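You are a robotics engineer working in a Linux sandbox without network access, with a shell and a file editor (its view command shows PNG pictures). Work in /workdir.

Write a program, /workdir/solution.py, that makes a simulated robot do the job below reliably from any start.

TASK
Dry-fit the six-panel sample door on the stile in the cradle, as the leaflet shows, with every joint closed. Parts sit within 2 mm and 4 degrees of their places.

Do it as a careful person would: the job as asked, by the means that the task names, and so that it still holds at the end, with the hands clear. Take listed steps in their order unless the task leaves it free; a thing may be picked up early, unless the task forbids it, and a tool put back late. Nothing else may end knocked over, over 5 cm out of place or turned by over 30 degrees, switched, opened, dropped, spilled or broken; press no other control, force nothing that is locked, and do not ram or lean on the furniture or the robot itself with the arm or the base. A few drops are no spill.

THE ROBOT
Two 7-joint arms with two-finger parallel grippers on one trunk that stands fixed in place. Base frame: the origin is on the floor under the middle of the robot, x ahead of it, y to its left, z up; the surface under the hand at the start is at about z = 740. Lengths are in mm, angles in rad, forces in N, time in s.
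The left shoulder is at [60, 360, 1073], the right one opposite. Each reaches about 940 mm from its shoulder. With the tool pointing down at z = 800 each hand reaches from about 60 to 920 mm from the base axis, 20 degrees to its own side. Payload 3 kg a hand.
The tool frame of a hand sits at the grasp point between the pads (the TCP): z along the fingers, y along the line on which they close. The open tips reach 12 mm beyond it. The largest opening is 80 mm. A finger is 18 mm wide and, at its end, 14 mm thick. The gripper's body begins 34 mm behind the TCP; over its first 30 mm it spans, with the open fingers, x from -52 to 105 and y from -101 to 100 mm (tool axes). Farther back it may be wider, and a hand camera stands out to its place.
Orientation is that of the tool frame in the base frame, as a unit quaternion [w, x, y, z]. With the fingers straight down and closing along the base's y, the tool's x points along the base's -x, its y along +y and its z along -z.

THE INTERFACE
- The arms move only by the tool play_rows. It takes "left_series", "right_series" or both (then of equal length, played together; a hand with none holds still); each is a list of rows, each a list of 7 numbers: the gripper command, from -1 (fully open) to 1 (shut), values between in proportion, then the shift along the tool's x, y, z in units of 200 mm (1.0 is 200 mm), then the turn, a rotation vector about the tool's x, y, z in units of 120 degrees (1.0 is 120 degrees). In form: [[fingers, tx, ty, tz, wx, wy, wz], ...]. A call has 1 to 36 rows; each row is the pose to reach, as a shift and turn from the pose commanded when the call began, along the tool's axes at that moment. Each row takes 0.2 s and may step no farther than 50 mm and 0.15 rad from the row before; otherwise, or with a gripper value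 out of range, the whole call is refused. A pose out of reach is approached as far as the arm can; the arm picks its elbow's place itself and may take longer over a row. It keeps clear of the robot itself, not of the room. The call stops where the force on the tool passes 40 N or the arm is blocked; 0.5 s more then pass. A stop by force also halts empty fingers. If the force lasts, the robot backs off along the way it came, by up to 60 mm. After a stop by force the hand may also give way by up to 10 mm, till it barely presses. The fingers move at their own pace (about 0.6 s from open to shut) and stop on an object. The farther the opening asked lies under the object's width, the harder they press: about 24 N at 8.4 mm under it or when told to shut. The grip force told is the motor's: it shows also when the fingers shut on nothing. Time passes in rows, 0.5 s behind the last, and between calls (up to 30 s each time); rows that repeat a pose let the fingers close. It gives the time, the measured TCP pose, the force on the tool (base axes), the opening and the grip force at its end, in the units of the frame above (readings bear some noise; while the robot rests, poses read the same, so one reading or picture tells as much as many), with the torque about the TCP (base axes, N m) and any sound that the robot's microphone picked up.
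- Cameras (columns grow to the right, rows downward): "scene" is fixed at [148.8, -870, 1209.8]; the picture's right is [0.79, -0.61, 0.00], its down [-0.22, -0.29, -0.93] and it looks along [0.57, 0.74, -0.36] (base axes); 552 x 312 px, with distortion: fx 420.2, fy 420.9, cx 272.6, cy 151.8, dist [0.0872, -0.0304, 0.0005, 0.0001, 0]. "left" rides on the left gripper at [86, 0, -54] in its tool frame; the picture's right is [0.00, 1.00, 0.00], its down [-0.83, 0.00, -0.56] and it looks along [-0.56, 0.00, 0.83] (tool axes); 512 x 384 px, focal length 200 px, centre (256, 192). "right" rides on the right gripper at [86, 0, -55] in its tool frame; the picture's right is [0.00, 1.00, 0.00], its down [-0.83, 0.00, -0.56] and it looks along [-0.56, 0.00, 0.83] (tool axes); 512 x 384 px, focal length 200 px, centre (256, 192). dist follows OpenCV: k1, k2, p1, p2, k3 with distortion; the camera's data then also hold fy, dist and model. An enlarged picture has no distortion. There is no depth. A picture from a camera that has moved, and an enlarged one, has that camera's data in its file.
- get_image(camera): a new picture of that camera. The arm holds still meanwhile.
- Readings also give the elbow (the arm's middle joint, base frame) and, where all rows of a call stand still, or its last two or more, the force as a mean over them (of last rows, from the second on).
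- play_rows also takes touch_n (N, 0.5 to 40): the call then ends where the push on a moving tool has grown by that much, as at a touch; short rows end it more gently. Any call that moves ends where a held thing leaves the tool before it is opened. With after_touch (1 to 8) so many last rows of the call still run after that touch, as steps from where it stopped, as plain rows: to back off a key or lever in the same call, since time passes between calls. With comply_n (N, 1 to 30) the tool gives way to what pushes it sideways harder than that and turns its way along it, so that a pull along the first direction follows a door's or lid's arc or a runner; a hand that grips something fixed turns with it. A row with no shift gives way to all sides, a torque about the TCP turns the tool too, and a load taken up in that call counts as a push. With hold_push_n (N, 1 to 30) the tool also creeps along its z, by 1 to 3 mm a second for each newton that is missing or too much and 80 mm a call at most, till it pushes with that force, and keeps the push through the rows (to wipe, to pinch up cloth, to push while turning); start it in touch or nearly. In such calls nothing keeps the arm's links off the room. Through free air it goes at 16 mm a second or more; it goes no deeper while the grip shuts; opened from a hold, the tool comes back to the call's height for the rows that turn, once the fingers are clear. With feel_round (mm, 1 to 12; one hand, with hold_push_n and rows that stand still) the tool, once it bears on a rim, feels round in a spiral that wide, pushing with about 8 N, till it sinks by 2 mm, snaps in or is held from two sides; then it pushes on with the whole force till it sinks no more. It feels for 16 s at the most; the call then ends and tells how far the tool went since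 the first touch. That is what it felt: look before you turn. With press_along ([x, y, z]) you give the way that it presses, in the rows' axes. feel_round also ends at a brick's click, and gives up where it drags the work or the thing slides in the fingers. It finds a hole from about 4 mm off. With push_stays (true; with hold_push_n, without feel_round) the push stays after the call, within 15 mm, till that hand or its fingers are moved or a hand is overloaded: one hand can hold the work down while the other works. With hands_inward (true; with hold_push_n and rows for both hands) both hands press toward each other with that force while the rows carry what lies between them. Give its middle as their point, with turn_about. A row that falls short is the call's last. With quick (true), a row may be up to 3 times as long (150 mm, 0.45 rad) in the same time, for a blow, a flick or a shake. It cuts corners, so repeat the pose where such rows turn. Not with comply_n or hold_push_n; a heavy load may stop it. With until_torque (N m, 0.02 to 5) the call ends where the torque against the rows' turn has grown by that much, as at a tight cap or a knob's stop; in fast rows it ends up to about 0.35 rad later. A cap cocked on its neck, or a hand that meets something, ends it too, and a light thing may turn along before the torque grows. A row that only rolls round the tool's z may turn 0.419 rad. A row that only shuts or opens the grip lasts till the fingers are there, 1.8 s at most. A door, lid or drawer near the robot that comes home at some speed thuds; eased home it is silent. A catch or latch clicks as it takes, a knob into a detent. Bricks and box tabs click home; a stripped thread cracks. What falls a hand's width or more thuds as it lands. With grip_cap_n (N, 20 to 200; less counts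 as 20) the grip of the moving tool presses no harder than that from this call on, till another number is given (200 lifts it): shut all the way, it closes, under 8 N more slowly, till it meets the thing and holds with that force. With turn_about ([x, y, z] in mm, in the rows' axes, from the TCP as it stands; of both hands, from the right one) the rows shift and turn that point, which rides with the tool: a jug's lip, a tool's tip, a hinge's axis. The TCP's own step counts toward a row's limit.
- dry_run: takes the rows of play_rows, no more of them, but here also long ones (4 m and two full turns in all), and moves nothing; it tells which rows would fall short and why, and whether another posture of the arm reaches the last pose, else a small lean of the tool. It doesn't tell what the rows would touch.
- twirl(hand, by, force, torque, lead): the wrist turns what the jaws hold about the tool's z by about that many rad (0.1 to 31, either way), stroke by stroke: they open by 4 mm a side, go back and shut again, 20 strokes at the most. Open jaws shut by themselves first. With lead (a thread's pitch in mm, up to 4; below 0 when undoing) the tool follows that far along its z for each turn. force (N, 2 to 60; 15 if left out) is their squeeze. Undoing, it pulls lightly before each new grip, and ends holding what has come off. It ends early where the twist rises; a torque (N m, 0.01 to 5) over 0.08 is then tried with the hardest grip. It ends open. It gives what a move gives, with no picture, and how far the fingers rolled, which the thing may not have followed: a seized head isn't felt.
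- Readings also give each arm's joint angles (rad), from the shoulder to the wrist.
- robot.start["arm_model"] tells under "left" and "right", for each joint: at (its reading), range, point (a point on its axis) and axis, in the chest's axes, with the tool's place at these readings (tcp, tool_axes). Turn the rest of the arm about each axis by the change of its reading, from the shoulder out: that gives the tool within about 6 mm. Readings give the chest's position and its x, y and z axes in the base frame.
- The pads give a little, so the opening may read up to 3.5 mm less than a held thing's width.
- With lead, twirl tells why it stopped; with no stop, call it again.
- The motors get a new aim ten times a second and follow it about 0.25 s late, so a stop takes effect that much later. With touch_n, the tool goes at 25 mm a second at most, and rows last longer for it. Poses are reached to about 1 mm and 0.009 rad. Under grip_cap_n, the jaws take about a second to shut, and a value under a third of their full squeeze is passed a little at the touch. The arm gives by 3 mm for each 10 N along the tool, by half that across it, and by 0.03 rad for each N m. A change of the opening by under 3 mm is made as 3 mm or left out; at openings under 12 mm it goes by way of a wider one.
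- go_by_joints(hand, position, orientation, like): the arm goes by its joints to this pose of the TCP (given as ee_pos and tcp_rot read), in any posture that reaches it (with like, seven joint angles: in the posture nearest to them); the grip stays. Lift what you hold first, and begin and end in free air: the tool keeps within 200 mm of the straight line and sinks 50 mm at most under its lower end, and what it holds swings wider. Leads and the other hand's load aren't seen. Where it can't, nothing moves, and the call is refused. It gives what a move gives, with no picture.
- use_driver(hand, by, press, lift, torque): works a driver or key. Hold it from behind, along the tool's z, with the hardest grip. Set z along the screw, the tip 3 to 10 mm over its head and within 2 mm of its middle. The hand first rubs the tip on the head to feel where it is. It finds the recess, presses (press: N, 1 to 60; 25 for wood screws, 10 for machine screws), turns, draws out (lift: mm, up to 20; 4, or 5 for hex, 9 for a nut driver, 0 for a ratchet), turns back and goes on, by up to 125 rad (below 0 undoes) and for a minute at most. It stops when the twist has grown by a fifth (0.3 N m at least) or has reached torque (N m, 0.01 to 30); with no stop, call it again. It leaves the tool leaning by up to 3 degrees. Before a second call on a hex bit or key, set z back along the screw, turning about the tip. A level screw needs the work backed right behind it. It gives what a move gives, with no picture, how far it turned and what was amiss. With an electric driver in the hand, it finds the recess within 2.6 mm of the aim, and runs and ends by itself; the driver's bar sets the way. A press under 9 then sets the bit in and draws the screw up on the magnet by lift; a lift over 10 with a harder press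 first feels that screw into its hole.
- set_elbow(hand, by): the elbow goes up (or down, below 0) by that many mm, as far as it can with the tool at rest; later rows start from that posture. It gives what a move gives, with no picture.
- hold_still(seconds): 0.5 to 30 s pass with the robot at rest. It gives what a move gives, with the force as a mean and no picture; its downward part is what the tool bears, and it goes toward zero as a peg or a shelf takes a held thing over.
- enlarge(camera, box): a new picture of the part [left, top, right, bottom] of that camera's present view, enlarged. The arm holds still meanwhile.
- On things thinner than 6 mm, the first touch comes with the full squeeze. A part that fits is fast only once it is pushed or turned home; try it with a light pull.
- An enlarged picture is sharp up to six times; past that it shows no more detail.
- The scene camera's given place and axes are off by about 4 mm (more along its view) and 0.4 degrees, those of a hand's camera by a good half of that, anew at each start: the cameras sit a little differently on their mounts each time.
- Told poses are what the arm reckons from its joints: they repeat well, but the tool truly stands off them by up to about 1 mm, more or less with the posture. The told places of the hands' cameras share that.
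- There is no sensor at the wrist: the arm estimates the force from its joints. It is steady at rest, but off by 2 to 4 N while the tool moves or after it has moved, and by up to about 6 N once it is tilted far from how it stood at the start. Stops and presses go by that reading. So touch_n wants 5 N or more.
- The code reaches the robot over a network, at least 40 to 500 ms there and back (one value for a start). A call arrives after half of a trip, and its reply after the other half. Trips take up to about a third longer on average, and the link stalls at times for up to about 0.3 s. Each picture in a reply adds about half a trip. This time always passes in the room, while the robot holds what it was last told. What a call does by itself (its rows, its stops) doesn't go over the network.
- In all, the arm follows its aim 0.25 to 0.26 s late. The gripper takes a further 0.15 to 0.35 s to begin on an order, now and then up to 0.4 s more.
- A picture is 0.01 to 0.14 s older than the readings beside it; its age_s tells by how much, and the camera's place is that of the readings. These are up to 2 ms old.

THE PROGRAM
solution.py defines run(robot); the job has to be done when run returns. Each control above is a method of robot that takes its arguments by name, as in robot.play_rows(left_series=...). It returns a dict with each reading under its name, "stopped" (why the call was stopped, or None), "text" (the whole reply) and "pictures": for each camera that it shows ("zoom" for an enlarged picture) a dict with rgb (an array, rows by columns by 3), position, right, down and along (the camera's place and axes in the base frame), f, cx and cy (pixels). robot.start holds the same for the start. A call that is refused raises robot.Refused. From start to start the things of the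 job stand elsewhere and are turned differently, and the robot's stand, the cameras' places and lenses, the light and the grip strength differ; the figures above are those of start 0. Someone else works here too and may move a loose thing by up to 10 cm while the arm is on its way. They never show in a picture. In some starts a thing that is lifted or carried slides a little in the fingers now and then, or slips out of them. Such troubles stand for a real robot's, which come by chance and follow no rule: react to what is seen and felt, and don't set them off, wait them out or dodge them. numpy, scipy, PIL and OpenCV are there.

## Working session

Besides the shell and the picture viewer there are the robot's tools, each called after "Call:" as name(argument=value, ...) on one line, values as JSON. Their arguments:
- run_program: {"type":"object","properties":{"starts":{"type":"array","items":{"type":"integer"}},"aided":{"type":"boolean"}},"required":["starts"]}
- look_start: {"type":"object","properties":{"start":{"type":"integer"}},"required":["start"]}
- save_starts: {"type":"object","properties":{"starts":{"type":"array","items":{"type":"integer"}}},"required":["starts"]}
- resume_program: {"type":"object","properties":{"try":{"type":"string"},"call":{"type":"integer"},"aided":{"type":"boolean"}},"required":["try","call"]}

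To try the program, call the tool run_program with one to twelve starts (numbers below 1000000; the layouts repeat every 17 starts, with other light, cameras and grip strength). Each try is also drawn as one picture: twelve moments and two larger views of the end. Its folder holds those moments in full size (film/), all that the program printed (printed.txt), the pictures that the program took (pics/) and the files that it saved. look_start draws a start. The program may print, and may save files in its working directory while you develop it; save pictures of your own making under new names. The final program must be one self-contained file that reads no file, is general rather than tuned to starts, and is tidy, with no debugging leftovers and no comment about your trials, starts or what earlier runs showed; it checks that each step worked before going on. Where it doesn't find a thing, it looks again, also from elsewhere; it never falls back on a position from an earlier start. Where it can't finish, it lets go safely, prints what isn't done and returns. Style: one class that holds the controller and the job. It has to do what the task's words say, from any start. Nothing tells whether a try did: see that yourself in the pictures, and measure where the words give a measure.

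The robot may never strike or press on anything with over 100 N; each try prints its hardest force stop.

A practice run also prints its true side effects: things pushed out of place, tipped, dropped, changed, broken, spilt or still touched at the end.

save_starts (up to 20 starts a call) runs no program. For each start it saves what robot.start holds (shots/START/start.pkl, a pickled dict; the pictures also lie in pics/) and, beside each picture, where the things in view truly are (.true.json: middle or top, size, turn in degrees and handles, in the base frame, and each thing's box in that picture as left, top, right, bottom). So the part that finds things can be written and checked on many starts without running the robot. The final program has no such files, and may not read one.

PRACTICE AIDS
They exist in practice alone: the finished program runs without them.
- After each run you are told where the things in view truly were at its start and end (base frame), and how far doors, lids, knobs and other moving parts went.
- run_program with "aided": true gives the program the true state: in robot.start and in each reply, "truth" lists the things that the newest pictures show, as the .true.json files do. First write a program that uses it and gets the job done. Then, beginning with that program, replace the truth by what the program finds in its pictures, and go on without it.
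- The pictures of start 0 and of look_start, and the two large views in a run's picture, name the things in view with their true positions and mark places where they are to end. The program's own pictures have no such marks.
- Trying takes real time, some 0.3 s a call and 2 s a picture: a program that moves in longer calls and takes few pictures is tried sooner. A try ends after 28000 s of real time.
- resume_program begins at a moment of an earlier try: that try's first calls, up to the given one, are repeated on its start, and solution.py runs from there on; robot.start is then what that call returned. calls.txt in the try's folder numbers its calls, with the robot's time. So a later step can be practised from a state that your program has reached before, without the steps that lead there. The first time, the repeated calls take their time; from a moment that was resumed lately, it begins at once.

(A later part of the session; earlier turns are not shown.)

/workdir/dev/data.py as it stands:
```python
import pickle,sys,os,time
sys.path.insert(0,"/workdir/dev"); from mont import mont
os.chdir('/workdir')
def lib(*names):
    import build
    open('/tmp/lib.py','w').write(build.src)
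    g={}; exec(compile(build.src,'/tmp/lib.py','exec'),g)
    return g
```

```bash
cd /workdir/dev; cat p5_*.py
```

```text
# ---------------------------------------------------------------- finding things

def camera_mount(pictures, gap):
    """The camera's pose in the tool frame, from where the fingers stand in its pictures."""
    mount = inv(pictures[0].tool) @ pictures[0].pose
    views = [Record(**{**vars(p), "pose": mount, "screens": []}) for p in pictures]
    fingers = [make_thing("finger", side @ shift(y=gap / 2)) for side in (np.eye(4), MIRROR["left"])]
    lasting = cv2.GaussianBlur(np.median([p.tone[..., 1] for p in pictures], 0).astype(np.float32) / TONES, (0, 0), 1)
    errors = np.array(list(itertools.product(np.arange(-7, 7.1, 0.5), repeat=3)))
    match = -0.005 * (errors ** 2).sum(1)
    for finger in fingers:
        ends = [apply(finger.pose, finger.shape.at + k * finger.shape.along) for k in (0, 1)]
        across = 1.5 * unit(project(views[0], ends[1])[0] - project(views[0], ends[0])[0])[:, ::-1] * (1, -1)
        spots = project(views[0], ends[0] - errors[:, None])[0]
        match += np.log(np.minimum(abs(sample(lasting, spots + across) - sample(lasting, spots - across)), 0.4).mean(1))
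    tried = []
    for _ in range(4):
        error = errors[match.argmax()]
        match[length(errors - error) < 2] = -np.inf
        for view in views:
            view.pose = frame(p=error) @ mount
        fit([mover(views, 2, 0.2, [np.eye(4)] * len(views))], fingers, [], views, (0.8, 0.6, 0.5, 0.4, 0.4))
        tried.append((sum(edge_support(f, [], views, 0.3)[1].sum() for f in fingers), views[0].pose))
    return max(tried, key=lambda t: t[0])[1]


def sight_lines(picture):
    """The directions to both ends of each straight edge in a picture."""
    greys = [np.clip((picture.tone @ mix / TONES - 3.9) * 140, 0, 255).astype(np.uint8) for mix in np.float32([(1, 0, 0), (-0.5, 1, 0.5)])]
    ends = np.concatenate([cv2.createLineSegmentDetector(scale=1.0).detect(grey)[0] for grey in greys]).reshape(-1, 2, 2)
    ends = ends[length(ends[:, 1] - ends[:, 0]) > 12]
    rays = unit(np.dstack([(ends - picture.centre) / picture.f, np.ones((len(ends), 2))])) @ picture.pose[:3, :3].T
    eye = picture.pose[:3, 3]
    return rays[~hidden(eye, eye + 200 * rays.mean(1), [], picture.screens)]


def edges_in_space(pictures, table):
    """Straight edges on and over the table, as pairs of ends, on which three or more pictures agree."""
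    rays = [sight_lines(p) for p in pictures]
    eyes = [p.pose[:3, 3] for p in pictures]
    normals = [unit(np.cross(r[:, 0], r[:, 1])) for r in rays]
    edges = []
    for i, (own, eye) in enumerate(zip(rays, eyes)):
        matches = []
        for j in np.argsort(length(np.array(eyes) - eye))[1:9]:
            depth = ((normals[j] @ (eyes[j] - eye)) / (own @ normals[j].T + 1e-9)).transpose(0, 2, 1)
            height = eye[2] + depth * own[:, None, :, 2] - table
            slant = np.sqrt(np.maximum(1 - (normals[i] @ normals[j].T) ** 2, 0))
            a, b = np.nonzero(((depth > 60) & (depth < 700) & (height > -8) & (height < 280)).all(2) & (slant > 0.15))
            seen = eye - eyes[j] + depth[a, b, :, None] * own[a]
            middle, half = rays[j][b].mean(1), np.diff(rays[j][b], axis=1)[:, 0] / 2
            ahead = (seen * middle[:, None]).sum(2) / (middle ** 2).sum(1)[:, None]
            start, end = ((seen * half[:, None]).sum(2) / (half ** 2).sum(1)[:, None] / ahead).T
            shared = np.minimum(end, 1) - np.maximum(start, -1)
            good = (end > start) & (shared > 0.6 * np.minimum(end - start, 2)) & (shared > 0.25 * np.maximum(end - start, 2))
            matches.append(np.c_[a, 0 * a + j, slant[a, b], depth[a, b]][good])
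        matches = np.concatenate(matches)
        for k in np.unique(matches[:, 0]):
            _, view, slant, *depths = matches[matches[:, 0] == k].T
            depths = np.transpose(depths)
            off = abs(depths[:, None] - depths).mean(2) / np.hypot(1 / slant, 1 / slant[:, None])
            agree = np.exp(-(off / 0.9) ** 2)
            votes = sum(agree[:, view == j].max(1) for j in np.unique(view))
            if votes.max() > 1.8:
                weights = agree[votes.argmax()] * slant ** 2
                edges.append(eye + (weights @ depths / weights.sum())[:, None] * own[int(k)])
    return np.reshape(edges, (-1, 2, 3))


def line_frames(lines):
    """Frames in the middle of lines, x along them and y level."""
    along = unit(lines[:, 1] - lines[:, 0])
    level = unit(np.where(abs(along[:, 2:]) > 0.99, np.cross(along, (1, 0, 0)), np.cross(UP, along)))
    return frame(np.stack([along, level, np.cross(along, level)], 2), lines.mean(1))


def anchors(edges):
    """The distinct long edges as frames with their lengths; once more for each slant in which a parallel edge lies."""
    sizes = length(edges[:, 1] - edges[:, 0])
    kept = []
    for k in np.argsort(-sizes)[:np.sum(sizes > 22)]:
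        ends = edges[kept]
        if not kept or np.minimum(length(ends - edges[k]).max(1), length(ends - edges[k, ::-1]).max(1)).min() > 2.5:
            kept.append(k)
    frames, sizes = line_frames(edges[kept]), sizes[kept]
    out = []
    for T, size in zip(frames, sizes):
        others = inv(T) @ frames
        x, y, z = others[:, :3, 3].T
        beside = (abs(others[:, 0, 0]) > 0.997) & (abs(x) < 0.3 * size) & (abs(np.hypot(y, z) - 40) < 23)
        slants = [0.0] if abs(T[2, 0]) < 0.99 else []
        for slant in np.degrees(np.arctan2(z, y))[beside][np.argsort(abs(sizes - size)[beside])][:4]:
            if all(abs((slant - s + 45) % 90 - 45) > 3 for s in slants):
                slants.append(slant)
        out += [(T @ turn(0, slant), size) for slant in slants]
    return np.array([T for T, _ in out]).reshape(-1, 4, 4), np.array([size for _, size in out])


def guesses(kind, frames, sizes, match, things, table, count):
    """The poses, with one edge on an anchor, in which a shape best explains the edges in space."""
    shape, poses = SHAPES[kind], []
    quarters = frame(rot(0, rad([0, 90, 180, 270])))
    for own, size in zip(line_frames(shape.lines), length(shape.lines[:, 1] - shape.lines[:, 0])):
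        for low, high, side in ((0.8, 1.1, 0), (0.3, 0.97, -1), (0.3, 0.97, 1)):
            use = (sizes > low * size) & (sizes < high * size + 2)
            slid = frames[use] @ frame(p=np.outer(side * (size - sizes[use]) / 2, (1, 0, 0)))
            poses.append((slid[:, None] @ quarters @ inv(own)).reshape(-1, 4, 4))
    poses = np.concatenate(poses)
    lowest = (poses[:, 2, :3] @ shape.corners.T).min(1) + poses[:, 2, 3] - table
    poses = poses[(abs(lowest) < 6) & (poses[:, 2, 2] > 0.999) if kind in FIXTURES else (lowest > -5) & (lowest < 50)]
    if kind == "leaflet":
        poses = poses[(poses[:, 0, 1] > 0.8) & (poses[:, 0, 3] > 800)]   # at the back, facing the robot
    for stride, keep in ((len(shape.at) // 24, 2000), (2, 300)):
        found = match(apply(poses, shape.at[::stride]), shape.along[::stride] @ np.swapaxes(poses[:, :3, :3], 1, 2))
        on_top = (shape.normals[::stride] @ poses[:, 2, :3].T).max(1).T > 0.6
        score = np.where(on_top, found - 0.3, 0.4 * found) @ shape.span[::stride]
        if stride == 2:
            gap = clearance(solid(poses, shape.boxes), solid_of(things))
            afloat = (gap > 4) & (apply(poses, shape.corners)[..., 2].min(1) > table + 6)
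            score = np.where(gap < -3, -np.inf, score * np.where(afloat, 0.7, 1))
        poses = poses[np.argsort(-score)[:keep]]
    best = []
    probes = block(*zip(shape.low, shape.high))
    for pose in poses:
        corners = apply(pose, probes)
        if len(best) < count and all(length(corners[:, None] - apply(b, probes)).min(1).max() > 4 for b in best):
            best.append(pose)
    return best


def evidence(thing, things, pictures):
    """How well the pictures bear a thing out: the net length of its edges that they show, and the share."""
    due, found = edge_support(thing, things, pictures)
    weight = thing.shape.span * np.minimum(due, 3) / 3
    shown = np.minimum(1.3 * found / np.maximum(due, 1), 1)
    return weight @ (shown - (0.42 if thing.kind in FIXTURES else 0.5)), weight @ shown / max(weight.sum(), 1)


def best_way_round(thing, things, pictures):
    """Turns a thing end for end or over if its grooves, mortises or marks show that way."""
    turns = [np.eye(4)]
    for half_turn in (turn(axis, 180) for axis in range(3) if thing.kind not in FIXTURES):
        if not any(np.allclose(half_turn, t @ f) for t in turns for f in thing.shape.flips):
            turns.append(half_turn)
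    others = [t for t in things if t is not thing]
    scores = [evidence(make_thing(thing.kind, thing.pose @ t), others, pictures) for t in turns]
    best = max(range(len(turns)), key=scores.__getitem__)
    thing.pose = thing.pose @ turns[best]
    return scores[best]


def locate(thing, things, pictures, moves):
    """Puts a thing where the pictures bear it out best, trying from each of the moves; gives the share borne out."""
    others, best = [t for t in things if t is not thing], None
    for move in moves:
        trial = make_thing(thing.kind, move @ thing.pose)
        fit([mover([trial], 3, 3)], [trial], others, pictures, (3, 1.6, 0.8))
        trial.score, trial.share = evidence(trial, others, pictures)
        if best is None or trial.score > best.score + 1:
            best = trial
    thing.pose = best.pose
    return best.share


def groove_signs(rail, things, pictures):
    """For both edges of a rail: above 0 as far as the pictures show a groove in it, below 0 as far as they show none."""
    signs, others = np.zeros(2), [t for t in things if t is not rail]
    for k, side in enumerate((-1, 1)):
        x = side * rail.shape.high[0]
        lips = [((x, y, -58), (x, y, 58), (side, 0, 0)) for y in (-GROOVE, GROOVE)]
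        probe = Record(pose=rail.pose, shape=make_shape([block(1, 1, 1)], marks=lips))
        for picture in pictures:
            index = seen_samples(picture, probe, others)
            if len(index) > 4:
                offset, strength, scale, pull = edge_offsets(picture, probe, index, 0.7)
                found = np.clip(strength / 0.02 - 0.4, 0, 1) * (abs(offset) < np.maximum(1.2, 0.6 * scale))
                signs[k] += np.clip(abs(pull @ rail.pose[:3, 1]) * GROOVE - 2, 0, 3) @ (found - 0.55) / len(probe.shape.at)
    return signs


def nearest(pictures, thing, count=7):
    """The pictures that show the most of a thing."""
    points = apply(thing.pose, thing.shape.at[::5])

    def worth(picture):
        pixels, depth = project(picture, points)
        return -(in_frame(picture, pixels) * (pixels[:, 1] < 0.85 * picture.size[1])
                 / length(points - picture.pose[:3, 3])).sum()
    return sorted(pictures, key=worth)[:count]


def edge_matcher(edges):
    """A function that tells how well points with directions lie on the edges."""
    def cell(points):
        return ((points / 2).astype(np.int32) * np.int32([1, 701, 701 * 997])).sum(-1) % len(owners)

    ways = edges[:, 1] - edges[:, 0]
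    counts, directions = length(ways).astype(int) + 1, unit(ways)
    on_edges = np.concatenate([np.linspace(a, b, n) for (a, b), n in zip(edges, counts)])
    owners = np.full(16_777_213, -1, np.int16)
    for offset in sorted(itertools.product((-2, 0, 2), repeat=3), key=length, reverse=True):
        owners[cell(on_edges + offset)] = np.repeat(np.arange(len(edges)), counts)

    def match(points, along):
        owner = owners[cell(points)]
        near, out = owner >= 0, np.zeros(owner.shape)
        way = directions[owner[near]]
        distance = length(np.cross(points[near] - edges[owner[near], 0], way))
        out[near] = np.clip(1.4 - distance / 2.2, 0, 1) * (abs((way * along[near]).sum(-1)) > 0.98)
        return out
    return match


def unexplained(edges, things):
    """The edges that don't lie on any of the things."""
    points = np.linspace(edges[:, 0], edges[:, 1], 5, axis=1)
    for thing in things:
        inside = depth_in(thing.shape.planes, apply(inv(thing.pose), points.reshape(-1, 3))) > -2
        points = points[inside.reshape(-1, 5).sum(1) < 4]
    return points[:, ::4]


def adjust(things, pictures, fixed=(), reaches=(2, 1.5, 1, 0.7)):
    """Fits things and cameras together."""
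    movers = [mover([t], 2, 1) for t in things if t not in fixed] + [mover([p], 0.4, 0.06) for p in pictures]
    for hand in {p.hand for p in pictures}:
        own = [p for p in pictures if p.hand == hand]
        movers.append(mover(own, 0.4, 0.2, [p.tool for p in own]))
    fit(movers, things, things, pictures, reaches)


def slot_guesses(kind, holder, things, pictures):
    """The places along each slot of the holder where the pictures show most of a panel's upper outline."""
    shape, out = SHAPES[kind], []
    half, top = shape.high[0], shape.high[2]
    outline = np.r_[along_line(np.array([-half, 0, top]), np.array([half, 0, top]), UP, UP)[:, :6],
                    *[along_line(np.array([x, 0, -8]), np.array([x, 0, top]), UP, UP)[:, :6] for x in (-half, half) * 3]]
    places = np.arange(half - 120, 120 - half, 1.5)
    slid = (outline + places[:, None, None] * np.eye(6)[0]).reshape(-1, 6)
    for y in SLOTS:
        probe = Record(pose=holder.pose @ shift(0, y, top - 6), shape=Record(at=slid[:, :3], along=slid[:, 3:]))
        score = 0
        for picture in nearest(pictures, holder):
            points = apply(probe.pose, probe.shape.at)
            seen = in_frame(picture, project(picture, points)[0]) & ~hidden(picture.pose[:3, 3], points, things, picture.screens)
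            score += seen * (np.clip(edge_offsets(picture, probe, np.arange(len(slid)), 1)[1] / 0.03, 0, 1) - 0.3)
        score = score.reshape(len(places), -1).sum(1)
        for _ in range(2):
            out.append(probe.pose @ shift(places[score.argmax()]))
            score[abs(places - places[score.argmax()]) < 10] = -np.inf
    return out


def find_things(pictures, known, earlier, table):
    """Adds to the known things what else the pictures show; earlier things are tried where they were."""
    things, tried, doubtful = list(known), [], []

    def lacking(kind):
        return sum(t.kind == kind for t in things) < STOCK[kind]

    def wanted(thing):
        return lacking(thing.kind) and clearance(solid_of([thing]), solid_of(things)) > -3

    def search(edges, kinds, least):
        """Takes in what is borne out by at least that share among the edges that are left."""
        edges = unexplained(edges, things)
        match, frames, pool = edge_matcher(edges), anchors(edges), []
        for kind in filter(lacking, kinds):
            poses = [t.pose for t in earlier if t.kind == kind] + guesses(kind, *frames, match, things, table, 8 * STOCK[kind])
            for holder in (t for t in things if t.kind == "panel holder" and kind.endswith("panel")):
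                poses += slot_guesses(kind, holder, things, pictures)
            for pose in poses:
                if not any(k == kind and abs(pose - T).max() < 0.5 for k, T in tried):
                    thing = make_thing(kind, pose)
                    thing.score = match(apply(pose, thing.shape.at), thing.shape.along @ pose[:3, :3].T) @ thing.shape.span
                    thing.judged = None
                    pool.append(thing)
        while pool:
            best = max(pool, key=lambda t: t.score)
            if not wanted(best):
                pool.remove(best)
            elif best.judged == len(things):
                pool.remove(best)
                sure = best.share > least or best.kind in FIXTURES and best.score > 350
                (things if best.score > 30 and sure else doubtful).append(best)
            else:
                tried.append((best.kind, best.pose))
                judge(best, best.judged is None)

    def judge(thing, fresh=False):
        views = nearest(pictures, thing)
        if fresh:
            fit([mover([thing], 3, 2)], [thing], things, views, (4, 3, 2, 1) if thing.shape.high[0] > 80 else (2.5, 1.5, 0.8))
        thing.score, thing.share = (best_way_round if fresh else evidence)(thing, things, views)
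        thing.judged = len(things)

    if not known:
        search(edges_in_space(pictures, table), ("stile",) + FIXTURES, 0.6)
        adjust(things, pictures)
        things, tried, doubtful = [t for t in things if np.greater(evidence(t, things, nearest(pictures, t)), (500, 0.76)).any()], [], []
    edges = edges_in_space(pictures, table)
    while any(map(lacking, STOCK)):
        count = len(things)
        search(edges, STOCK, 0.76)
        if len(things) == count:
            doubtful = [t for t in doubtful if t.share > 0.55 and wanted(t)]
            for thing in doubtful:
                judge(thing)
            for thing in sorted(doubtful, key=lambda t: -t.score):
                if thing.score > 30 and thing.share > (0.6 if len(things) == count else 0.68) and wanted(thing):
                    things.append(thing)
            if len(things) == count:
                break
    adjust(things, pictures, known)
    return things
```

```bash
cd /workdir/dev; cat p6_*.py p7_*.py
```

```text
class Mishap(Exception):
    """A step went otherwise than planned; the robot takes stock, near spot if one is given, before it goes on."""

    def __init__(self, text, spot=None):
        super().__init__(text)
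        self.spot = spot


class DoorFitter:
    PARKED = np.array([-0.45, -0.25, 0, 2.2, 0, 1.1, -0.3])

    def __init__(self, robot):
        self.robot = robot
        self.readings = dict(robot.start)
        self.random = np.random.default_rng(0)
        self.bias = dict.fromkeys(HANDS, np.eye(4))   # from the told pose of each tool to the one seen
        self.aim = {hand: self.tool(hand) for hand in HANDS}
        self.opening = dict.fromkeys(HANDS, 80.0)
        self.held = {}          # hand: (thing, its pose in the tool frame)
        self.mount = {}         # hand: its camera's pose in the tool frame
        self.things = []
        self.fitted = {}        # place: thing
        self.behind = None      # the parts that the door would put out of reach
        self.table = 740.0
        self.floor_space = None

    # ------------------------------------------------------------ moving

    def call(self, name, **arguments):
        reply = getattr(self.robot, name)(**arguments)
        self.readings.update(reply)
        for hand, (thing, grip) in self.held.items():
            thing.pose = self.tool(hand) @ grip
        return reply

    def tool(self, hand):
        w, x, y, z = self.readings[f"{hand}_tcp_rot"]
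        return self.bias[hand] @ frame(Rotation.from_quat([x, y, z, w]).as_matrix(), self.readings[f"{hand}_ee_pos"])

    def joints(self, hand):
        return np.array(self.readings[f"{hand}_joint angles"])

    def gap(self, hand):
        return self.readings[f"{hand}_finger_gap"]

    def move(self, hand, *poses, step=25, rest=0, **options):
        """Moves the tool in straight lines through poses; tells whether it got there unstopped."""
        path = [self.aim[hand]]
        for pose in poses:
            distance, angle = apart(path[-1], pose)
            count = int(max(distance / step, angle / min(6, step / 2))) + 1
            path += [between(path[-1], pose, (k + 1) / count) for k in range(count)]
        path = path[1:] + path[-1:] * rest
        for first in range(0, len(path), 36):
            part = path[first:first + 36]
            rows = [[1 - self.opening[hand] / 40, *to_twist(inv(self.aim[hand]) @ T) / np.repeat([200, rad(120)], 3)]
                    for T in part]
            stopped = self.call("play_rows", **{f"{hand}_series": np.array(rows).tolist()}, **options)["stopped"]
            self.aim[hand] = self.tool(hand) if stopped else part[-1]
            if stopped:
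                return False
        return True

    def glide(self, hand, *poses, step=25, **options):
        """A move that should meet nothing."""
        for _ in range(2):
            if not self.move(hand, *poses, step=step, **options):
                raise Mishap(f"the {hand} hand met something")
            if np.less(apart(self.tool(hand), poses[-1]), (2.5, 1.5)).all():
                return
            self.aim[hand], poses = self.tool(hand), poses[-1:]
        raise Mishap(f"the {hand} hand fell short")

    def settle(self, hand, pose, within=0.2):
        """Brings the measured pose of a free tool to pose."""
        for _ in range(3):
            if np.less(apart(self.tool(hand), pose), (within, within / 2)).all():
                return
            if not self.move(hand, pose @ inv(self.tool(hand)) @ self.aim[hand], step=5, rest=1):
                raise Mishap(f"the {hand} hand met something")

    def set_fingers(self, hand, opening):
        if opening != self.opening[hand]:
            self.opening[hand] = opening
            self.move(hand, self.aim[hand], rest=4)

    def limb(self, hand, q=None):
        """The arm, its hand and its load as a solid."""
        q = self.joints(hand) if q is None else q
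        tool = link_poses(hand, q)[2]
        load = [solid(tool @ grip, thing.shape.boxes) for h, (thing, grip) in self.held.items() if h == hand]
        return join(arm_solid(hand, q), solid(tool, hand_boxes(self.gap(hand))), *load)

    def room(self, *without):
        """The table and all that lies on it as a solid."""
        without += tuple(thing for thing, _ in self.held.values())
        return join(solid(shift(z=self.table), np.array([[(480, -900, -60), (1400, 1000, 0)]], float)),
                    solid_of(t for t in self.things if t not in without))

    def route(self, hand, goal):
        """Postures that lead to goal through free air, keeping a load over the table where that can be done."""
        start, around = self.joints(hand), join(self.room(), self.limb(OTHER[hand]))
        ends = np.array([start, goal])
        margins = np.minimum(clearance(self.limb(hand, ends), around) - 1, 14)

        def free(q):
            near = abs(q[:, None] - ends).max(2) * 80 + margins
            return (clearance(self.limb(hand, q), around) > np.minimum(near.min(1), 14)) & (
                link_poses(hand, q)[2][:, 0, 3] > 250)

        def way(a, b):
            return np.linspace(a, b, int(abs(b - a) @ (30, 30, 20, 20, 12, 12, 10)) + 2)

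        def cost(q):
            tools = link_poses(hand, q)[2]
            at = (tools @ self.held[hand][1] if hand in self.held else tools)[..., :3, 3]
            risk = np.clip(590 - at[..., 0], 0, 60) / 6 + np.maximum(at[..., 2] - 1000, 0) / 100 if hand in self.held else 0
            return length(np.diff(q, axis=-2)).sum(-1) + (length(np.diff(at, axis=-2)) * (1 + risk + 0 * at[..., 0])[..., 1:]).sum(-1) / 300

        nodes = ends
        for spread in (0.2, 0.4, 0.7, 1.0):
            share = self.random.random((60, 1))
            more = start + share * (goal - start) + self.random.normal(0, spread, (60, 7))
            nodes = np.r_[nodes, more[np.isfinite(strain(more)) & free(more)][:25]]
            costs = cost(np.linspace(nodes[:, None], nodes[None], 7, axis=2)) + 0.5
            passed = set()
            while True:
                total, before = dijkstra(costs, indices=0, return_predecessors=True)
                if np.isinf(total[1]):
                    break
                path = [1]
                while path[0]:
                    path.insert(0, before[path[0]])
                for leg in set(zip(path, path[1:])) - passed:
                    if not free(way(*nodes[list(leg)])).all():
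                        costs[leg] = np.inf
                        break
                    passed.add(leg)
                else:
                    return nodes[path[1:]]
        raise Mishap(f"no free way for the {hand} arm")

    def travel(self, hand, goal):
        """Goes by the joints to a posture, in legs short enough to be followed as planned."""
        if abs(goal - self.joints(hand)).max() < 0.03:
            return
        for node in self.route(hand, goal):
            start = self.joints(hand)
            for q in np.linspace(start, node, int(abs(node - start) @ (1, 1, 0.7, 0.7, 0.5, 0.6, 0.1) / 1.3) + 2)[1:]:
                pose = link_poses(hand, q)[2]
                x, y, z, w = Rotation.from_matrix(pose[:3, :3]).as_quat().tolist()
                self.bias[hand] = np.eye(4)
                reply = self.call("go_by_joints", hand=hand, position=pose[:3, 3].tolist(), orientation=[w, x, y, z],
                                  like=q.tolist())
                self.aim[hand] = self.tool(hand) if reply["stopped"] else pose
                if reply["stopped"]:
                    raise Mishap(f"the {hand} arm was stopped on its way")

    def park(self, hand):
        self.travel(hand, self.PARKED)

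    def reach(self, hand, paths, around):
        """For tool paths (path, pose, 4, 4): the best postures along each, and their cost (inf where there are none)."""
        best, costs = np.zeros(paths.shape[:2] + (7,)), np.full(len(paths), np.inf)
        use = np.flatnonzero(within_reach(hand, paths).all(1))
        for part in np.array_split(use, len(use) // 150 + 1):
            q, cost = postures(hand, paths[part])
            cost = cost.max(1) + 4 * np.maximum(abs(np.diff(q[..., [1, 3, 4, 5]], axis=1)) - 0.35, 0).sum((1, 3))
            order, rows = np.argsort(cost, 1)[:, :12:3], np.arange(len(part))
            q, cost = np.swapaxes(q, 1, 2)[rows[:, None], order], cost[rows[:, None], order]
            ok = np.isfinite(cost)
            cost[ok] += np.where(clearance(arm_solid(hand, q[ok]), around, 12).min(1) < 10, np.inf, 0)
            best[part], costs[part] = q[rows, cost.argmin(1)], cost.min(1)
        return best, costs

    # ------------------------------------------------------------ looking

    def picture(self, hand):
        """The hand camera's view at twice its resolution, from four enlarged quarters."""
        self.call("hold_still", seconds=0.5)
        whole = self.call("get_image", camera=hand)["pictures"][hand]
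        rows, columns = whole["rgb"].shape[:2]
        rgb = np.zeros((2 * rows, 2 * columns, 3), np.float32)
        for left, top in itertools.product((0, columns // 2), (0, rows // 2)):
            box = [left, top, left + columns // 2, top + rows // 2]
            part = cv2.resize(self.call("enlarge", camera=hand, box=box)["pictures"]["zoom"]["rgb"], (columns, rows))
            small = cv2.resize(part, None, fx=0.5, fy=0.5, interpolation=cv2.INTER_AREA)
            wide = whole["rgb"][top:box[3], left:box[2]]
            good = np.maximum(small, wide).max(2) < 240
            gain = (wide[good].sum(0) + 1) / (small[good].sum(0) + 1)
            coarse = cv2.resize(wide, (columns, rows), interpolation=cv2.INTER_CUBIC)
            rgb[2 * top:2 * box[3], 2 * left:2 * box[2]] = np.where(part < 248, part * gain, np.maximum(part * gain, coarse))
        tool = self.tool(hand)
        told = frame(Rotation.from_matrix(np.c_[whole["right"], whole["down"], whole["along"]]).as_matrix(), whole["position"])
        picture = make_picture(rgb, tool @ self.mount[hand] if hand in self.mount else told,
                               2 * whole["f"], (2 * whole["cx"], 2 * whole["cy"]),
                               [(tool, hand_boxes(self.gap(hand))[:7])] + self.screens(OTHER[hand]))
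        picture.hand, picture.tool = hand, tool
        return picture

    def screens(self, hand):
        forearm, wrist, _ = link_poses(hand, self.joints(hand))
        return [(forearm, FOREARM_BOXES), (wrist, WRIST_BOXES), (self.tool(hand), hand_boxes(self.gap(hand)))]

    def view(self, target, eyes, costs, hands=HANDS, avoid=()):
        """A picture of target, in a list, from the best of the eyes; an empty list if no free hand gets there."""
        sight = unit(target - eyes)
        right = unit(np.cross(sight, np.where(abs(sight[:, :1]) > 0.7, -UP, (1, 0, 0))))
        cameras = frame(np.stack([right, np.cross(sight, right), sight], 2), eyes)
        options = np.array(list(itertools.product(range(-180, 180, 30), (-10, 0, -25))))
        tools = (cameras[:, None] @ np.array([turn(2, roll) @ turn(0, tip) @ inv(CAMERA) for roll, tip in options])).reshape(-1, 4, 4)
        costs = np.add.outer(costs, abs(options - (0, -10)) @ (0.004, 0.02)).ravel()
        use = np.flatnonzero(clearance(solid(tools, hand_boxes(80)), join(self.room(), *avoid)) >= 20)
        choices = []
        for hand in (h for h in hands if h not in self.held and len(use)):
            busy = [self.limb(OTHER[hand])] if OTHER[hand] in self.held else []
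            q, cost = self.reach(hand, tools[use, None], join(self.room(), *avoid, *busy))
            cost += costs[use] + 0.1 * length(q[:, 0] - self.joints(hand))
            cost[clearance(solid(tools[use], hand_boxes(80)), join(solid_of([]), *busy)) < 20] = np.inf
            choices.append((cost.min(), hand, q[cost.argmin(), 0]))
        cost, hand, q = min(choices, key=lambda c: c[0], default=(np.inf, None, None))
        if np.isinf(cost):
            return []
        if OTHER[hand] not in self.held:
            self.park(OTHER[hand])
        self.set_fingers(hand, 80)
        self.travel(hand, q)
        return [self.picture(hand)]

    def view_towards(self, target, bearing, slope, distance, points=None, **options):
        """A picture of target looking about along bearing and down by slope (degrees), with points in sight."""
        tries = np.array(list(itertools.product((0, -25, 25, -50, 50), (0, 20), (0, 60))))
        eyes = target - (rot(2, rad(bearing + tries[:, 0])) @ rot(1, rad(slope + tries[:, 1])))[:, :, 0] * (distance + tries[:, 2:])
        costs = abs(tries) @ (0.02, 0.03, 0.01)
        if points is not None:
            screens = [screen for hand in self.held for screen in self.screens(hand)]
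            costs += [6 * hidden(eye, points, [], screens).mean() for eye in eyes]
        return self.view(target, eyes, costs, **options)

    def sweep(self, offset):
        """Pictures of the whole table, from a zigzag above it."""
        pictures = []
        for hand, places in (("right", range(-565, 0, 85)), ("left", range(30, 750, 85))):
            taken = []
            for k, y in enumerate(places):
                x = (590, 720, 850)[(k + offset) % 3]
                eyes = np.array([(x, y, self.table + height) for height in (330, 360, 390)])
                taken += self.view(np.array([0.7 * x + 220, y, self.table]), eyes, (0, 0.6, 1.2), [hand])
            if hand not in self.mount:
                self.mount[hand] = camera_mount(taken, self.gap(hand))
                for picture in taken:
                    picture.pose = picture.tool @ self.mount[hand]
            pictures += taken
        return pictures

    def circle(self, spot):
        """Pictures of one spot of the table from above."""
        target = np.array([spot[0], spot[1], self.table])
        return [picture for x, y in ((-130, -70), (-50, -120), (30, -30), (-90, 10), (0, 110), (-140, 90)) for picture in
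                self.view(target, target + [(x - back, y, 270 + up) for back in (0, 50) for up in (0, 50, 100)], np.arange(6) / 3)]

    def loose(self):
        """The parts that are neither in the door nor in a hand."""
        taken = [*self.fitted.values(), *[thing for thing, _ in self.held.values()]]
        return [t for t in self.things if t.kind not in FIXTURES and t not in taken]

    def lacking(self):
        return [kind for kind, stock in STOCK.items() if sum(t.kind == kind for t in self.things) < stock]

    def survey(self, spot=None):
        """Finds all that is not where it was last seen, looking round spot first, then over the whole table."""
        pictures, lost = [], []
        for attempt in range(spot is None, 4):
            pictures += self.sweep(attempt - 1) if attempt else self.circle(spot)
            for thing in self.loose() + [t for t in self.things if t.kind.endswith("holder")]:
                views = nearest(pictures, thing)
                if edge_support(thing, self.things, views)[0].clip(0, 2).mean() > 0.3 and (
                        locate(thing, self.things, views, [np.eye(4)]) < (0.5 if thing.kind in FIXTURES else 0.66)):
                    self.things.remove(thing)
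                    lost.append(thing)
            if self.lacking():
                self.things = find_things(pictures, self.things, lost, self.table)
            if not set(self.lacking()) - {"leaflet"}:
                break
        for thing in (t for t in self.things if t.kind.endswith("rail")):
            thing.grooves += groove_signs(thing, self.things, nearest(pictures, thing))
        self.behind = None

    def observe(self, pictures, free):
        """Refits the free things to new pictures, and with them where the hands truly stand."""
        told = [p.pose for p in pictures]
        movers = [mover([p], 0.8, 0.15, [p.tool]) for p in pictures]
        movers += [mover([t], 1.5, (0.01, 0.01, 0.5) if t in map(self.fitted.get, (CRADLE, BASE)) else 1.5) for t in free]
        shown = [t for t in self.things if t in free or t.kind != "leaflet" and any(
            length(t.pose[:3, 3] - p.tool[:3, 3]) < 200 + t.shape.high[0] for p in pictures)]
        fit(movers, shown, self.things, pictures, (2, 1.4, 1, 0.7, 0.5, 0.5))
        for picture, pose in zip(pictures, told):
            if apart(picture.tool, self.tool(picture.hand))[0] < 0.5:
                for poses in (self.bias, self.aim):
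                    poses[picture.hand] = picture.pose @ inv(pose) @ poses[picture.hand]
        for hand, (thing, _) in self.held.items():
            self.held[hand] = thing, inv(self.tool(hand)) @ thing.pose
        for thing in (t for t in free if t.kind.endswith("rail") and t not in self.fitted.values()):
            thing.grooves += groove_signs(thing, self.things, pictures)

    def track(self, thing, pictures, pivot, others=()):
        """Finds a part that may have slid a little in the x-z plane of pivot."""
        for steps, angles in (((0, -5, 5), (0, -6, 6)), ((0, -8, 8, -16, 16), (0, -11, 11, -22, 22, -35, 35))):
            start = thing.pose
            if locate(thing, self.things, pictures, slides(pivot, steps, steps, angles)) > 0.55:
                return self.observe(pictures, [thing, *others])
            thing.pose = start
        raise Mishap(f"the {thing.kind} is not where it should be", thing.pose[:3, 3])

    def sort_rails(self):
        """Names the two narrow rails, and turns the rails with one groove, as their edges show."""
        rails = [t for t in self.things if t.kind.endswith("rail") and t not in self.fitted.values()]
        for kinds, plain in ((("bottom rail",), 0), (("top rail", "frieze rail"), 1)):
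            group = [t for t in rails if t.kind in kinds]
            if any(t.kind == kinds[0] for t in group):
                chosen = min(group, key=lambda t: t.grooves.min())
                for thing in group:
                    thing.kind = kinds[thing is not chosen]
                    thing.shape = SHAPES[thing.kind]
                if chosen.grooves.argmin() != plain:
                    chosen.pose, chosen.grooves = chosen.pose @ turn(2, 180), chosen.grooves[::-1].copy()
        for hand, (thing, _) in self.held.items():
            self.held[hand] = thing, inv(self.tool(hand)) @ thing.pose

    def examine(self, thing):
        """Close looks at a rail's edges or a stile's ends, which tell which way round it lies."""
        x = thing.pose[:3, 0]
        bearing, pictures = np.degrees(np.arctan2(x[1], x[0])), []
        for side in (-1, 1):
            if thing.kind == "stile":
                pictures += self.view_towards(thing.pose[:3, 3] + 150 * side * x, 0, 55, 210)
            else:
                pictures += self.view_towards(thing.pose[:3, 3], bearing + 90 + 90 * side, 40, 180)
        if pictures:
            locate(thing, self.things, pictures, slides(thing.pose, (0, -4, 4), (0,), (0,)))
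            self.observe(pictures, [thing])
            if thing.kind == "stile":
                best_way_round(thing, self.things, pictures)
        thing.examined = True
```

```bash
cd /workdir/dev; cat p8_*.py; cat mock.py util.py build.py
```

```text
    # ------------------------------------------------------------ planning

    @property
    def door(self):
        return self.fitted.get(BASE, self.fitted[CRADLE]).pose

    def seat(self, place):
        """Where a part belongs, shifted by as much as its hosts stand off where it meets them."""
        point = place.seat[:3, 3] + (place.entry + SHAPES[place.kind].low[2]) * UP
        seen = np.mean([apply(self.fitted[host].pose @ inv(host.seat), point) for host in place.hosts], 0)
        return frame(p=seen - apply(self.door, point)) @ self.door @ place.seat

    def ghost(self):
        """The space that the finished door will take."""
        return solid(self.door, DOOR_BOX)

    def station(self, hand, grasps, pose, rise, around):
        """The grasps with the cost of taking or leaving a part at pose, straight up or down over rise.

        Their postures q are those of the hand drawn back, at the part and risen with it.
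        """
        meet, tool = pose @ grasps.meet, pose @ grasps.tool
        use = np.flatnonzero(np.isfinite(grasps.cost) & (meet[:, 2, 2] < 0.3) & within_reach(hand, meet))
        gap = clearance(solid(meet[use], hand_boxes(grasps.opening[use], BACK)), around, 6)
        for height in np.arange(12, rise + 12, 20):
            use, gap = use[gap > 1.5], gap[gap > 1.5]
            gap = np.minimum(gap, clearance(solid(shift(z=height) @ meet[use], hand_boxes(grasps.width[use])), around, 6))
        use, gap = use[gap > 1.5], gap[gap > 1.5]
        q, cost = self.reach(hand, np.stack([meet @ shift(z=-BACK), meet, shift(z=rise) @ meet], 1)[use], around)
        out = pick_from(grasps, use)
        out.cost, out.q, out.pose = out.cost + cost + 3 / gap, q, np.broadcast_to(pose, tool.shape)[use]
        return pick_from(out, np.isfinite(cost))

    def pickings(self, thing, around, lean=0, pose=None):
        """For each hand, the grasps by which it can lift a part."""
        pose = thing.pose if pose is None else pose
        gaps = clearance(solid(frame(p=np.outer((0, 4, 10, 20, 35, 50, RISE), UP)) @ pose, thing.shape.boxes), around)
        grasps = pick_from(grasps_of(thing.kind, lean), slice(None if gaps.min() > min(gaps[0], 0) - 1.5 else 0))
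        if lean:
            grasps = pick_from(grasps, (grasps.width < 31) & ((pose @ grasps.meet)[:, 0, 2] > (pose @ grasps.tool)[:, 0, 2] + 0.1))
        return {hand: self.station(hand, grasps, pose, RISE, around) for hand in HANDS}

    def fittings(self, hand, grasps, place, around, flips):
        """The grasps with which a hand can put a part in its place, each with the lowest pose of release."""
        found = []
        for flip in flips:
            left = Record(meet=grasps.tool, tool=grasps.tool, width=grasps.width, opening=grasps.width + PLAY,
                          cost=grasps.cost.copy(), index=np.arange(len(grasps.cost)))
            for height in place.releases:
                fits = self.station(hand, left, shift(z=height) @ self.seat(place) @ flip, place.entry + OVER - height, around)
                fits.cost += (height - place.releases[0]) / (place.releases[-1] + 10)
                left.cost[fits.index] = np.inf
                found.append(fits)
        return stack(found)

    def meeting(self, giver, thing, give, take):
        """Cost and postures for a hand-over between two grasps: the giver's, and the taker's drawn back."""
        taker, middle = OTHER[giver], (give[:3, 3] + take[:3, 3]) / 2
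        ease = sum(TURNS @ tool[:3, 2] @ apply(MIRROR[hand], np.array([0.55, 0.75, -0.35])) for hand, tool in ((giver, give), (taker, take)))
        turns = frame(TURNS[np.argsort(-ease)[:50]]) @ frame(p=-middle)
        spots = block((590, 650), 60, (150, 230)) + (self.door[0, 3] - 820, 0, self.table)
        poses, around = (frame(p=spots)[:, None] @ turns).reshape(-1, 4, 4), self.room(thing)
        both = join(solid(poses, thing.shape.boxes), *[solid(poses @ tool, hand_boxes(70, BACK)) for tool in (give, take)])
        poses = poses[clearance(both, around, 20) > 18]
        qs, cost = [], (poses[:, 2, 3] - self.table) / 300
        for hand, tool in ((giver, give), (taker, take)):
            q, more = self.reach(hand, np.stack([poses @ tool, poses @ tool @ shift(z=-BACK)], 1), around)
            qs.append(q)
            cost += more
        for k in np.argsort(cost)[:min(12, np.isfinite(cost).sum())]:
            arms = [arm_solid(hand, q[k]) for hand, q in zip((giver, taker), qs)]
            limbs = [join(arm, solid(poses[k] @ tool, hand_boxes(70, BACK))) for arm, tool in zip(arms, (give, take))]
            part = solid(poses[k], thing.shape.boxes)
            if min(clearance(arm[:, None], join(limb, part)).min() for arm, limb in zip(arms, limbs[::-1])) > 12:
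                return cost[k], qs[0][k, 0], qs[1][k, 1]
        return np.inf, None, None

    def plan(self, thing, place, starts):
        """The cheapest way from one of the starts (for each hand, grasps) to the place, with up to two hand-overs.

        Returns the hand and grasp to begin with and either the fitting or the first hand-over; None if there is no way.
        """
        around, flips, every = self.room(thing), thing.shape.flips, grasps_of(thing.kind)
        starts = {hand: best_few(grasps, 90, self.random) for hand, grasps in starts.items() if len(grasps.cost)}
        best = Record(cost=np.inf)

        @functools.cache
        def ends(hand):
            fits = self.fittings(hand, every, place, around, flips[:1])
            return best_few(stack([Record(tool=f @ fits.tool, width=fits.width, cost=fits.cost) for f in flips]), 130, self.random)

        for hand, grasps in starts.items():
            fits = self.fittings(hand, grasps, place, around, flips)
            if len(fits.cost) and fits.cost.min() < best.cost:
                fit_ = pick_from(fits, fits.cost.argmin())
                best = Record(cost=fit_.cost, hand=hand, grasp=pick_from(grasps, fit_.index), fitting=fit_)
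        for passes in (1, 2):
            for hand, grasps in starts.items():
                if best.cost < grasps.cost.min() + 4.5 * passes or not len(ends(hand if passes == 2 else OTHER[hand]).cost):
                    continue
                takers = ends(OTHER[hand])
                if passes == 2:
                    takers = best_few(every, 150, self.random)
                    takers.cost = takers.cost + (passing_costs(takers, ends(hand)) + ends(hand).cost).min(1) + 1
                costs = grasps.cost[:, None] + passing_costs(grasps, takers) + takers.cost
                for _ in range(10):
                    i, j = np.unravel_index(costs.argmin(), costs.shape)
                    if costs[i, j] + 1.5 >= best.cost:
                        break
                    cost, *postures_ = self.meeting(hand, thing, grasps.tool[i], takers.tool[j])
                    if costs[i, j] + cost < best.cost:
                        best = Record(cost=costs[i, j] + cost, hand=hand, grasp=pick_from(grasps, i), fitting=None,
                                      taker=pick_from(takers, j), postures=postures_, passes=passes)
                    costs[i] += 0.3
                    costs[:, j] += 0.3
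                    costs[i, j] = np.inf
        return best if np.isfinite(best.cost) else None

    def resting(self, hand, thing):
        """Where and how the hand can lay its part down, clear of the rest and within reach once the door stands."""
        count, shape, (low, high) = 3000, thing.shape, self.floor_space
        faces = [turn(0, 90), turn(0, -90)] + ([] if thing.kind.endswith("panel") else [
            turn(1, 90), turn(1, -90)] if thing.kind.endswith("rail") else [np.eye(4), turn(0, 180)])
        poses = frame(rot(2, self.random.choice(rad(np.arange(0, 360, 5)), count))) @ np.array(faces)[self.random.integers(len(faces), size=count)]
        along_door = frame(rot(2, self.random.normal(0, 0.1, count // 2))) @ level(self.door)
        poses[::2] = along_door @ frame(rot(2, np.pi * self.random.integers(2, size=count // 2))) @ np.array(faces)[self.random.integers(len(faces), size=count // 2)]
        poses[:, :3, 3] = np.c_[self.random.uniform(low, high, (count, 2)), np.zeros(count)]
        corners = apply(poses, shape.corners)
        poses[:, 2, 3] = self.table - corners[..., 2].min(1)
        poses = poses[((corners[..., :2] > low - 10) & (corners[..., :2] < high + 10)).all((1, 2))]
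        others = join(solid_of(t for t in self.things if t is not thing), self.ghost())
        gap = clearance(solid(poses, shape.boxes), others, 40)
        poses, gap = poses[gap > 12], gap[gap > 12]
        before_door = np.clip(170 - abs(apply(inv(self.door), poses[:, :3, 3])[:, 1]), 0, 30) / 30
        turned = 3 - np.einsum("nij,ij->n", poses[:, :3, :3], thing.pose[:3, :3])
        cost = 40 / gap + before_door + length(poses[:, :3, 3] - thing.pose[:3, 3]) / 400 + turned * shape.high.max() / 200 + 4 * (
            abs(poses[:, 2, 0]) > 0.9)
        grasps = pick_from(self.grasp_held(hand), np.zeros(len(poses), int))
        grasps.cost = cost
        spots = self.station(hand, grasps, poses, RISE, join(self.room(), self.ghost()))
        return pick_from(spots, spots.cost.argmin()) if len(spots.cost) else None

    def grasp_held(self, hand):
        """The present grasp, as a table of one row."""
        thing, grip = self.held[hand]
        tool, width = inv(grip)[None], np.array([thing.gripped])
        return Record(meet=tool, tool=tool, width=width, opening=width + PLAY, cost=np.zeros(1))

    def dragging(self, thing):
        """A way to slide a part, under the fingertips, to where it can be picked up: hand, posture and tool poses."""
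        shape, around = thing.shape, self.room(thing)
        top = thing.pose[:3, 3] + UP * (shape.high / np.maximum(abs(thing.pose[2, :3]), 1e-6)).min()
        tips = fingertip_poses(top, thing.pose[:3, shape.high.argmax()], (0, -20, 20, -35, 35, -50, 50), (0, -25, 25))
        others = solid_of(t for t in self.things if t is not thing)
        least = min(clearance(solid_of([thing]), others) - 1, 6)
        ways = sorted(itertools.product(range(-20, -200, -20), range(-330, 331, 30)), key=lambda way: abs(way[1]) - way[0])
        for x, y in ways:
            corners = np.array([(0, 0, 0), (0, y, 0), (x, y, 0)], float)
            moves = frame(p=np.concatenate([np.linspace(a, b, 10) for a, b in zip(corners, corners[1:])]))
            gaps = clearance(solid(moves @ thing.pose, shape.boxes), others)
            if gaps.min() < least or gaps[-1] < 8 or not (self.floor_space[0] < (moves[-1] @ thing.pose)[:2, 3]).all():
                continue
            picks = self.pickings(thing, join(around, self.ghost()), pose=moves[-1] @ thing.pose)
            if sum((p.cost < 4).sum() for p in picks.values()) < 4:
                continue
            paths = np.concatenate([(shift(z=40) @ tips)[:, None], moves[::3] @ tips[:, None], (moves[-1] @ tips)[:, None]], 1)
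            paths = paths[clearance(solid(paths, hand_boxes(20)), around, 6).min(1) > 4]
            choices = [(hand, *self.reach(hand, paths, around)) for hand in HANDS if len(paths)]
            for hand, q, cost in sorted(choices, key=lambda c: c[2].min())[:1]:
                if np.isfinite(cost.min()):
                    k = (cost - 2 * paths[:, 0, 2, 2] ** 2).argmin()
                    return hand, q[k, 0], paths[k, 1], corners
        return None
from util import *
def world(L):
    T=truthof(L); W=[make_thing(k,P) for k,P in pickle.load(open(f'data/W{L}.pkl','rb'))]
    out=[t for t in fromtruth(T) if t.kind!='cradle']
    for w in W:
        if w.kind=='cradle':
            w.pose=frame(rot(2,-np.pi/2),np.r_[(w.pose[:2,3]/10).round()*10,768]); out.append(w)
        elif w.kind=='leaflet': out.append(w)
        elif sum(t.kind==w.kind for t in out)<STOCK[w.kind] and not any(length(t.pose[:3,3]-w.pose[:3,3])<8 and t.kind==w.kind for t in out):
            t=min(T,key=lambda t:length(w.pose[:3,3]-t['centre']))
            if length(w.pose[:3,3]-t['centre'])<5: w.pose[:3,3]=t['centre']
            out.append(w)
    if not any(t.kind=='leaflet' for t in out): out.append(make_thing('leaflet',shift(1040,-420,876)@turn(2,-90)))
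    return out
class R0:
    start={}
    for h in HANDS:
        q=DoorFitter.PARKED; T=link_poses(h,q)[2]; x,y,z,w=Rotation.from_matrix(T[:3,:3]).as_quat()
        start.update({f'{h}_tcp_rot':[w,x,y,z],f'{h}_ee_pos':T[:3,3],f'{h}_joint angles':q,f'{h}_finger_gap':80})
def gd(g,pose): return f"ax{abs(g.tool[:3,1]).argmax()} at{(g.tool[:3,3]+PAD*g.tool[:3,2]).round()} z{(pose@g.tool)[:3,2].round(1)}"

class Robot(R0):
    class Refused(Exception): pass
class Mock(DoorFitter):
    def __init__(s,L): super().__init__(Robot); s.L=L; s.log=[]; s.legs=0
    def put(s,h,q):
        T=link_poses(h,q)[2]; x,y,z,w=Rotation.from_matrix(T[:3,:3]).as_quat()
        s.readings.update({f'{h}_tcp_rot':[w,x,y,z],f'{h}_ee_pos':T[:3,3],f'{h}_joint angles':q})
        for hand,(t,g) in s.held.items(): t.pose=s.tool(hand)@g
    def call(s,name,**a):
        if name=='go_by_joints': s.put(a['hand'],np.array(a['like'])); s.legs+=1
        return {'stopped':None}
    def move(s,h,*poses,**k):
        for T in poses:
            q,c=postures(h,T); d=np.where(np.isfinite(c),length(q-s.joints(h)),np.inf)
            if np.isinf(d.min()): s.log.append('!unreach'); return True
            s.put(h,q[d.argmin()]); s.aim[h]=T
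        return True
    def set_fingers(s,h,o):
        s.opening[h]=o; s.readings[f'{h}_finger_gap']=o or s.next_width
    next_width=0
    def close_on(s,h,t,g): s.next_width=g.width; super().close_on(h,t,g); s.next_width=0
    def picture(s,h): return 1
    def track(s,*a): pass
    def observe(s,*a): pass
    def examine(s,t): t.examined=True
    def sort_rails(s): pass
    def survey(s,spot=None):
        if not s.things: s.things=world(s.L)
        s.behind=None
    def seat_home(s,place,h=0):
        t=s.fitted[place]; v=s.joint_views(t,t.pose[:3,3]); s.log.append(f'h{h}'+('' if v else '!noview'))
        if PRESS:
            try: s.press(t,0,3)
            except Mishap as e: s.log.append('!'+str(e))
    def nm(s,t): return t.kind.replace(' muntin','M').replace(' rail','R').replace(' panel','P').replace('medium','med')
    def pick_up(s,h,t,g): s.log.append(f"| {s.nm(t)} {h[0]}{abs(g.tool[:3,1]).argmax()}c{g.cost:.0f}"+(f" lean{apart(g.meet,g.tool)[1]:.0f}" if apart(g.meet,g.tool)[1]>1 else '')); super().pick_up(h,t,g)
    def hand_over(s,*a): s.log.append('pass'); super().hand_over(*a)
    def lay_aside(s,h,t): super().lay_aside(h,t); s.log.append(f'aside{t.pose[:2,3].round()}')
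    def drag(s,t,h,q,tips,c): s.log.append(f'| drag {s.nm(t)} {c[-1][:2]}'); super().drag(t,h,q,tips,c)
    def insert(s,h,t,p,f): s.log.append(f'in{abs(f.tool[:3,1]).argmax()}'); super().insert(h,t,p,f)
    def recover(s,m): s.log.append('!'+str(m)); super().recover(m)
PRESS=False
if __name__=='__main__':
    PRESS=len(sys.argv)>2
    for L in map(int,sys.argv[1].split(',')):
        t=time.time(); m=Mock(L)
        try: m.run()
        except Exception as e: import traceback; traceback.print_exc(limit=-2)
        print(f'L{L} {time.time()-t:.0f}s legs{m.legs} left={[p.kind for p in m.open_places()]}',' '.join(m.log),flush=True)
from data import *
G=lib(); globals().update(G)
def stitch(wide,tiles):
    out=np.zeros((768,1024,3),np.float32)
    for t,(u,v) in zip(tiles,((0,0),(256,0),(0,192),(256,192))):
        a=cv2.resize(t['rgb'],(256,192),interpolation=cv2.INTER_AREA).astype(np.float32).reshape(-1,3); b=wide['rgb'][v:v+192,u:u+256].reshape(-1,3).astype(np.float32)
        ok=(a.max(1)<240)&(b.max(1)<240)
        out[2*v:2*v+384,2*u:2*u+512]=t['rgb']*(b[ok].sum(0)/a[ok].sum(0))
    return out
def campose(w): return frame(Rotation.from_matrix(np.stack([w['right'],w['down'],w['along']],1)).as_matrix(),w['position'])
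def load(f):
    P=[];T={}
    for v in pickle.load(open(f,'rb')):
        w=v['pics'][0]; C=campose(v['pics'][2])
        hb=hand_boxes(80)
        p=make_picture(stitch(w,v['pics'][1:5]),C,v['pics'][1]['f'],(512,384),[(v['tool'],hb[:7])]); p.hand=v['hand']; p.tool=v['tool']; p.told=C; p.raw=v; p.drift=max(apart(C,campose(x))[0] for x in v['pics'][1:])
        P.append(p)
        for t in v['truth']: T[t['name'],tuple(t['centre'])]=t
    return P,list(T.values())
def rgbof(p): return np.clip(np.exp(p.tone/TONES)-40,0,255).astype(np.uint8)
def draw(p,things,sc=1,colors=None):
    im=rgbof(p)
    if sc!=1: im=cv2.resize(im,None,fx=sc,fy=sc,interpolation=cv2.INTER_CUBIC)
    for t in things:
        i=seen_samples(p,t,things)
        if not len(i): continue
        o,s,scale,_=edge_offsets(p,t,i,.7); ok=(s>.015)&(abs(o)<np.maximum(1,.7*scale))
        d=t.shape.along[i]*t.shape.span[i,None]*.25
        a=(project(p,apply(t.pose,t.shape.at[i]-d))[0]+.5)*sc-.5; b=(project(p,apply(t.pose,t.shape.at[i]+d))[0]+.5)*sc-.5
        for x,y,k in zip(a,b,ok): cv2.line(im,tuple((x*16).astype(int).tolist()),tuple((y*16).astype(int).tolist()),(0,90,255) if k else (255,0,0),1,cv2.LINE_AA,4)
    return im
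def kindof(n): return n.replace('door ','').replace('raised ','')
def fromtruth(T):
    out=[]
    for t in T:
        if t['tilt'] in (0,180) and 'door rail' not in t['name'] and t['name']!='leaflet':
            out.append(make_thing(kindof(t['name']),shift(*t['centre'])@turn(2,t['yaw'])@turn(0,t['tilt'])))
            if t['name']=='door stile' and t['centre'][2]==768: out.append(make_thing('cradle',out[-1].pose))
    return out
def pp(T): return ' '.join(f'{v:7.2f}' for v in np.r_[T[:3,3],Rotation.from_matrix(T[:3,:3]).as_euler('ZYX',degrees=True)])

def edges_report(thing,things,P,reach=1.2,minoff=.12,fold=(1,1,0)):
    sh=thing.shape; H=np.zeros((len(sh.at),3,3)); g=np.zeros((len(sh.at),3)); n=np.zeros(len(sh.at))
    for p in P:
        i=seen_samples(p,thing,things)
        if not len(i): continue
        o,s,sc,pull=edge_offsets(p,thing,i,reach); w=np.clip(s/.05-.2,0,1)/(1+(o/sc/reach)**2); pl=pull@thing.pose[:3,:3]
        H[i]+=pl[:,:,None]*pl[:,None]*w[:,None,None]; g[i]+=pl*(w*o)[:,None]; n[i]+=w
    sg=np.where((sh.at<0)&np.array(fold,bool),-1,1); at=sh.at*sg; al=abs(sh.along); foot=(at-al*(at*al).sum(1)[:,None]).round(1)
    H=H*sg[:,:,None]*sg[:,None]; g=g*sg
    key=np.c_[al.round(1),foot]; u,iv=np.unique(key,axis=0,return_inverse=True)
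    for k in range(len(u)):
        m=iv.ravel()==k
        if n[m].sum()<12: continue
        d=np.linalg.solve(H[m].sum(0)+np.eye(3)*5,g[m].sum(0))
        if length(d)>minoff: print('  ',thing.kind,'xyz'[u[k,:3].argmax()],u[k,3:],'->',d.round(2),int(n[m].sum()))
np.set_printoptions(precision=2,suppress=True,linewidth=160)
def unpack(V):
    P=[]
    for v in V:
        p=make_picture(cv2.imdecode(v['rgb'],1),v['pose'],v['f'],v['centre'],v['screens']); p.tool=v['tool']; p.hand=v.get('hand','right' if len(P)<6 else 'left'); P.append(p)
    return P
def loadS(L): return unpack(pickle.load(open(f'data/S{L}.pkl','rb')))
def truthof(L): return pickle.load(open('data/truth.pkl','rb'))[L]
import glob,sys
src=''.join(open(f).read() for f in sorted(glob.glob('/workdir/dev/p[0-9]*_*.py')))
if __name__=='__main__':
    open('/workdir/solution.py','w').write(src+''.join(f"\nexec(compile(open('/workdir/dev/{f}').read(),'{f}','exec'))\n" for f in sys.argv[1:]))
```

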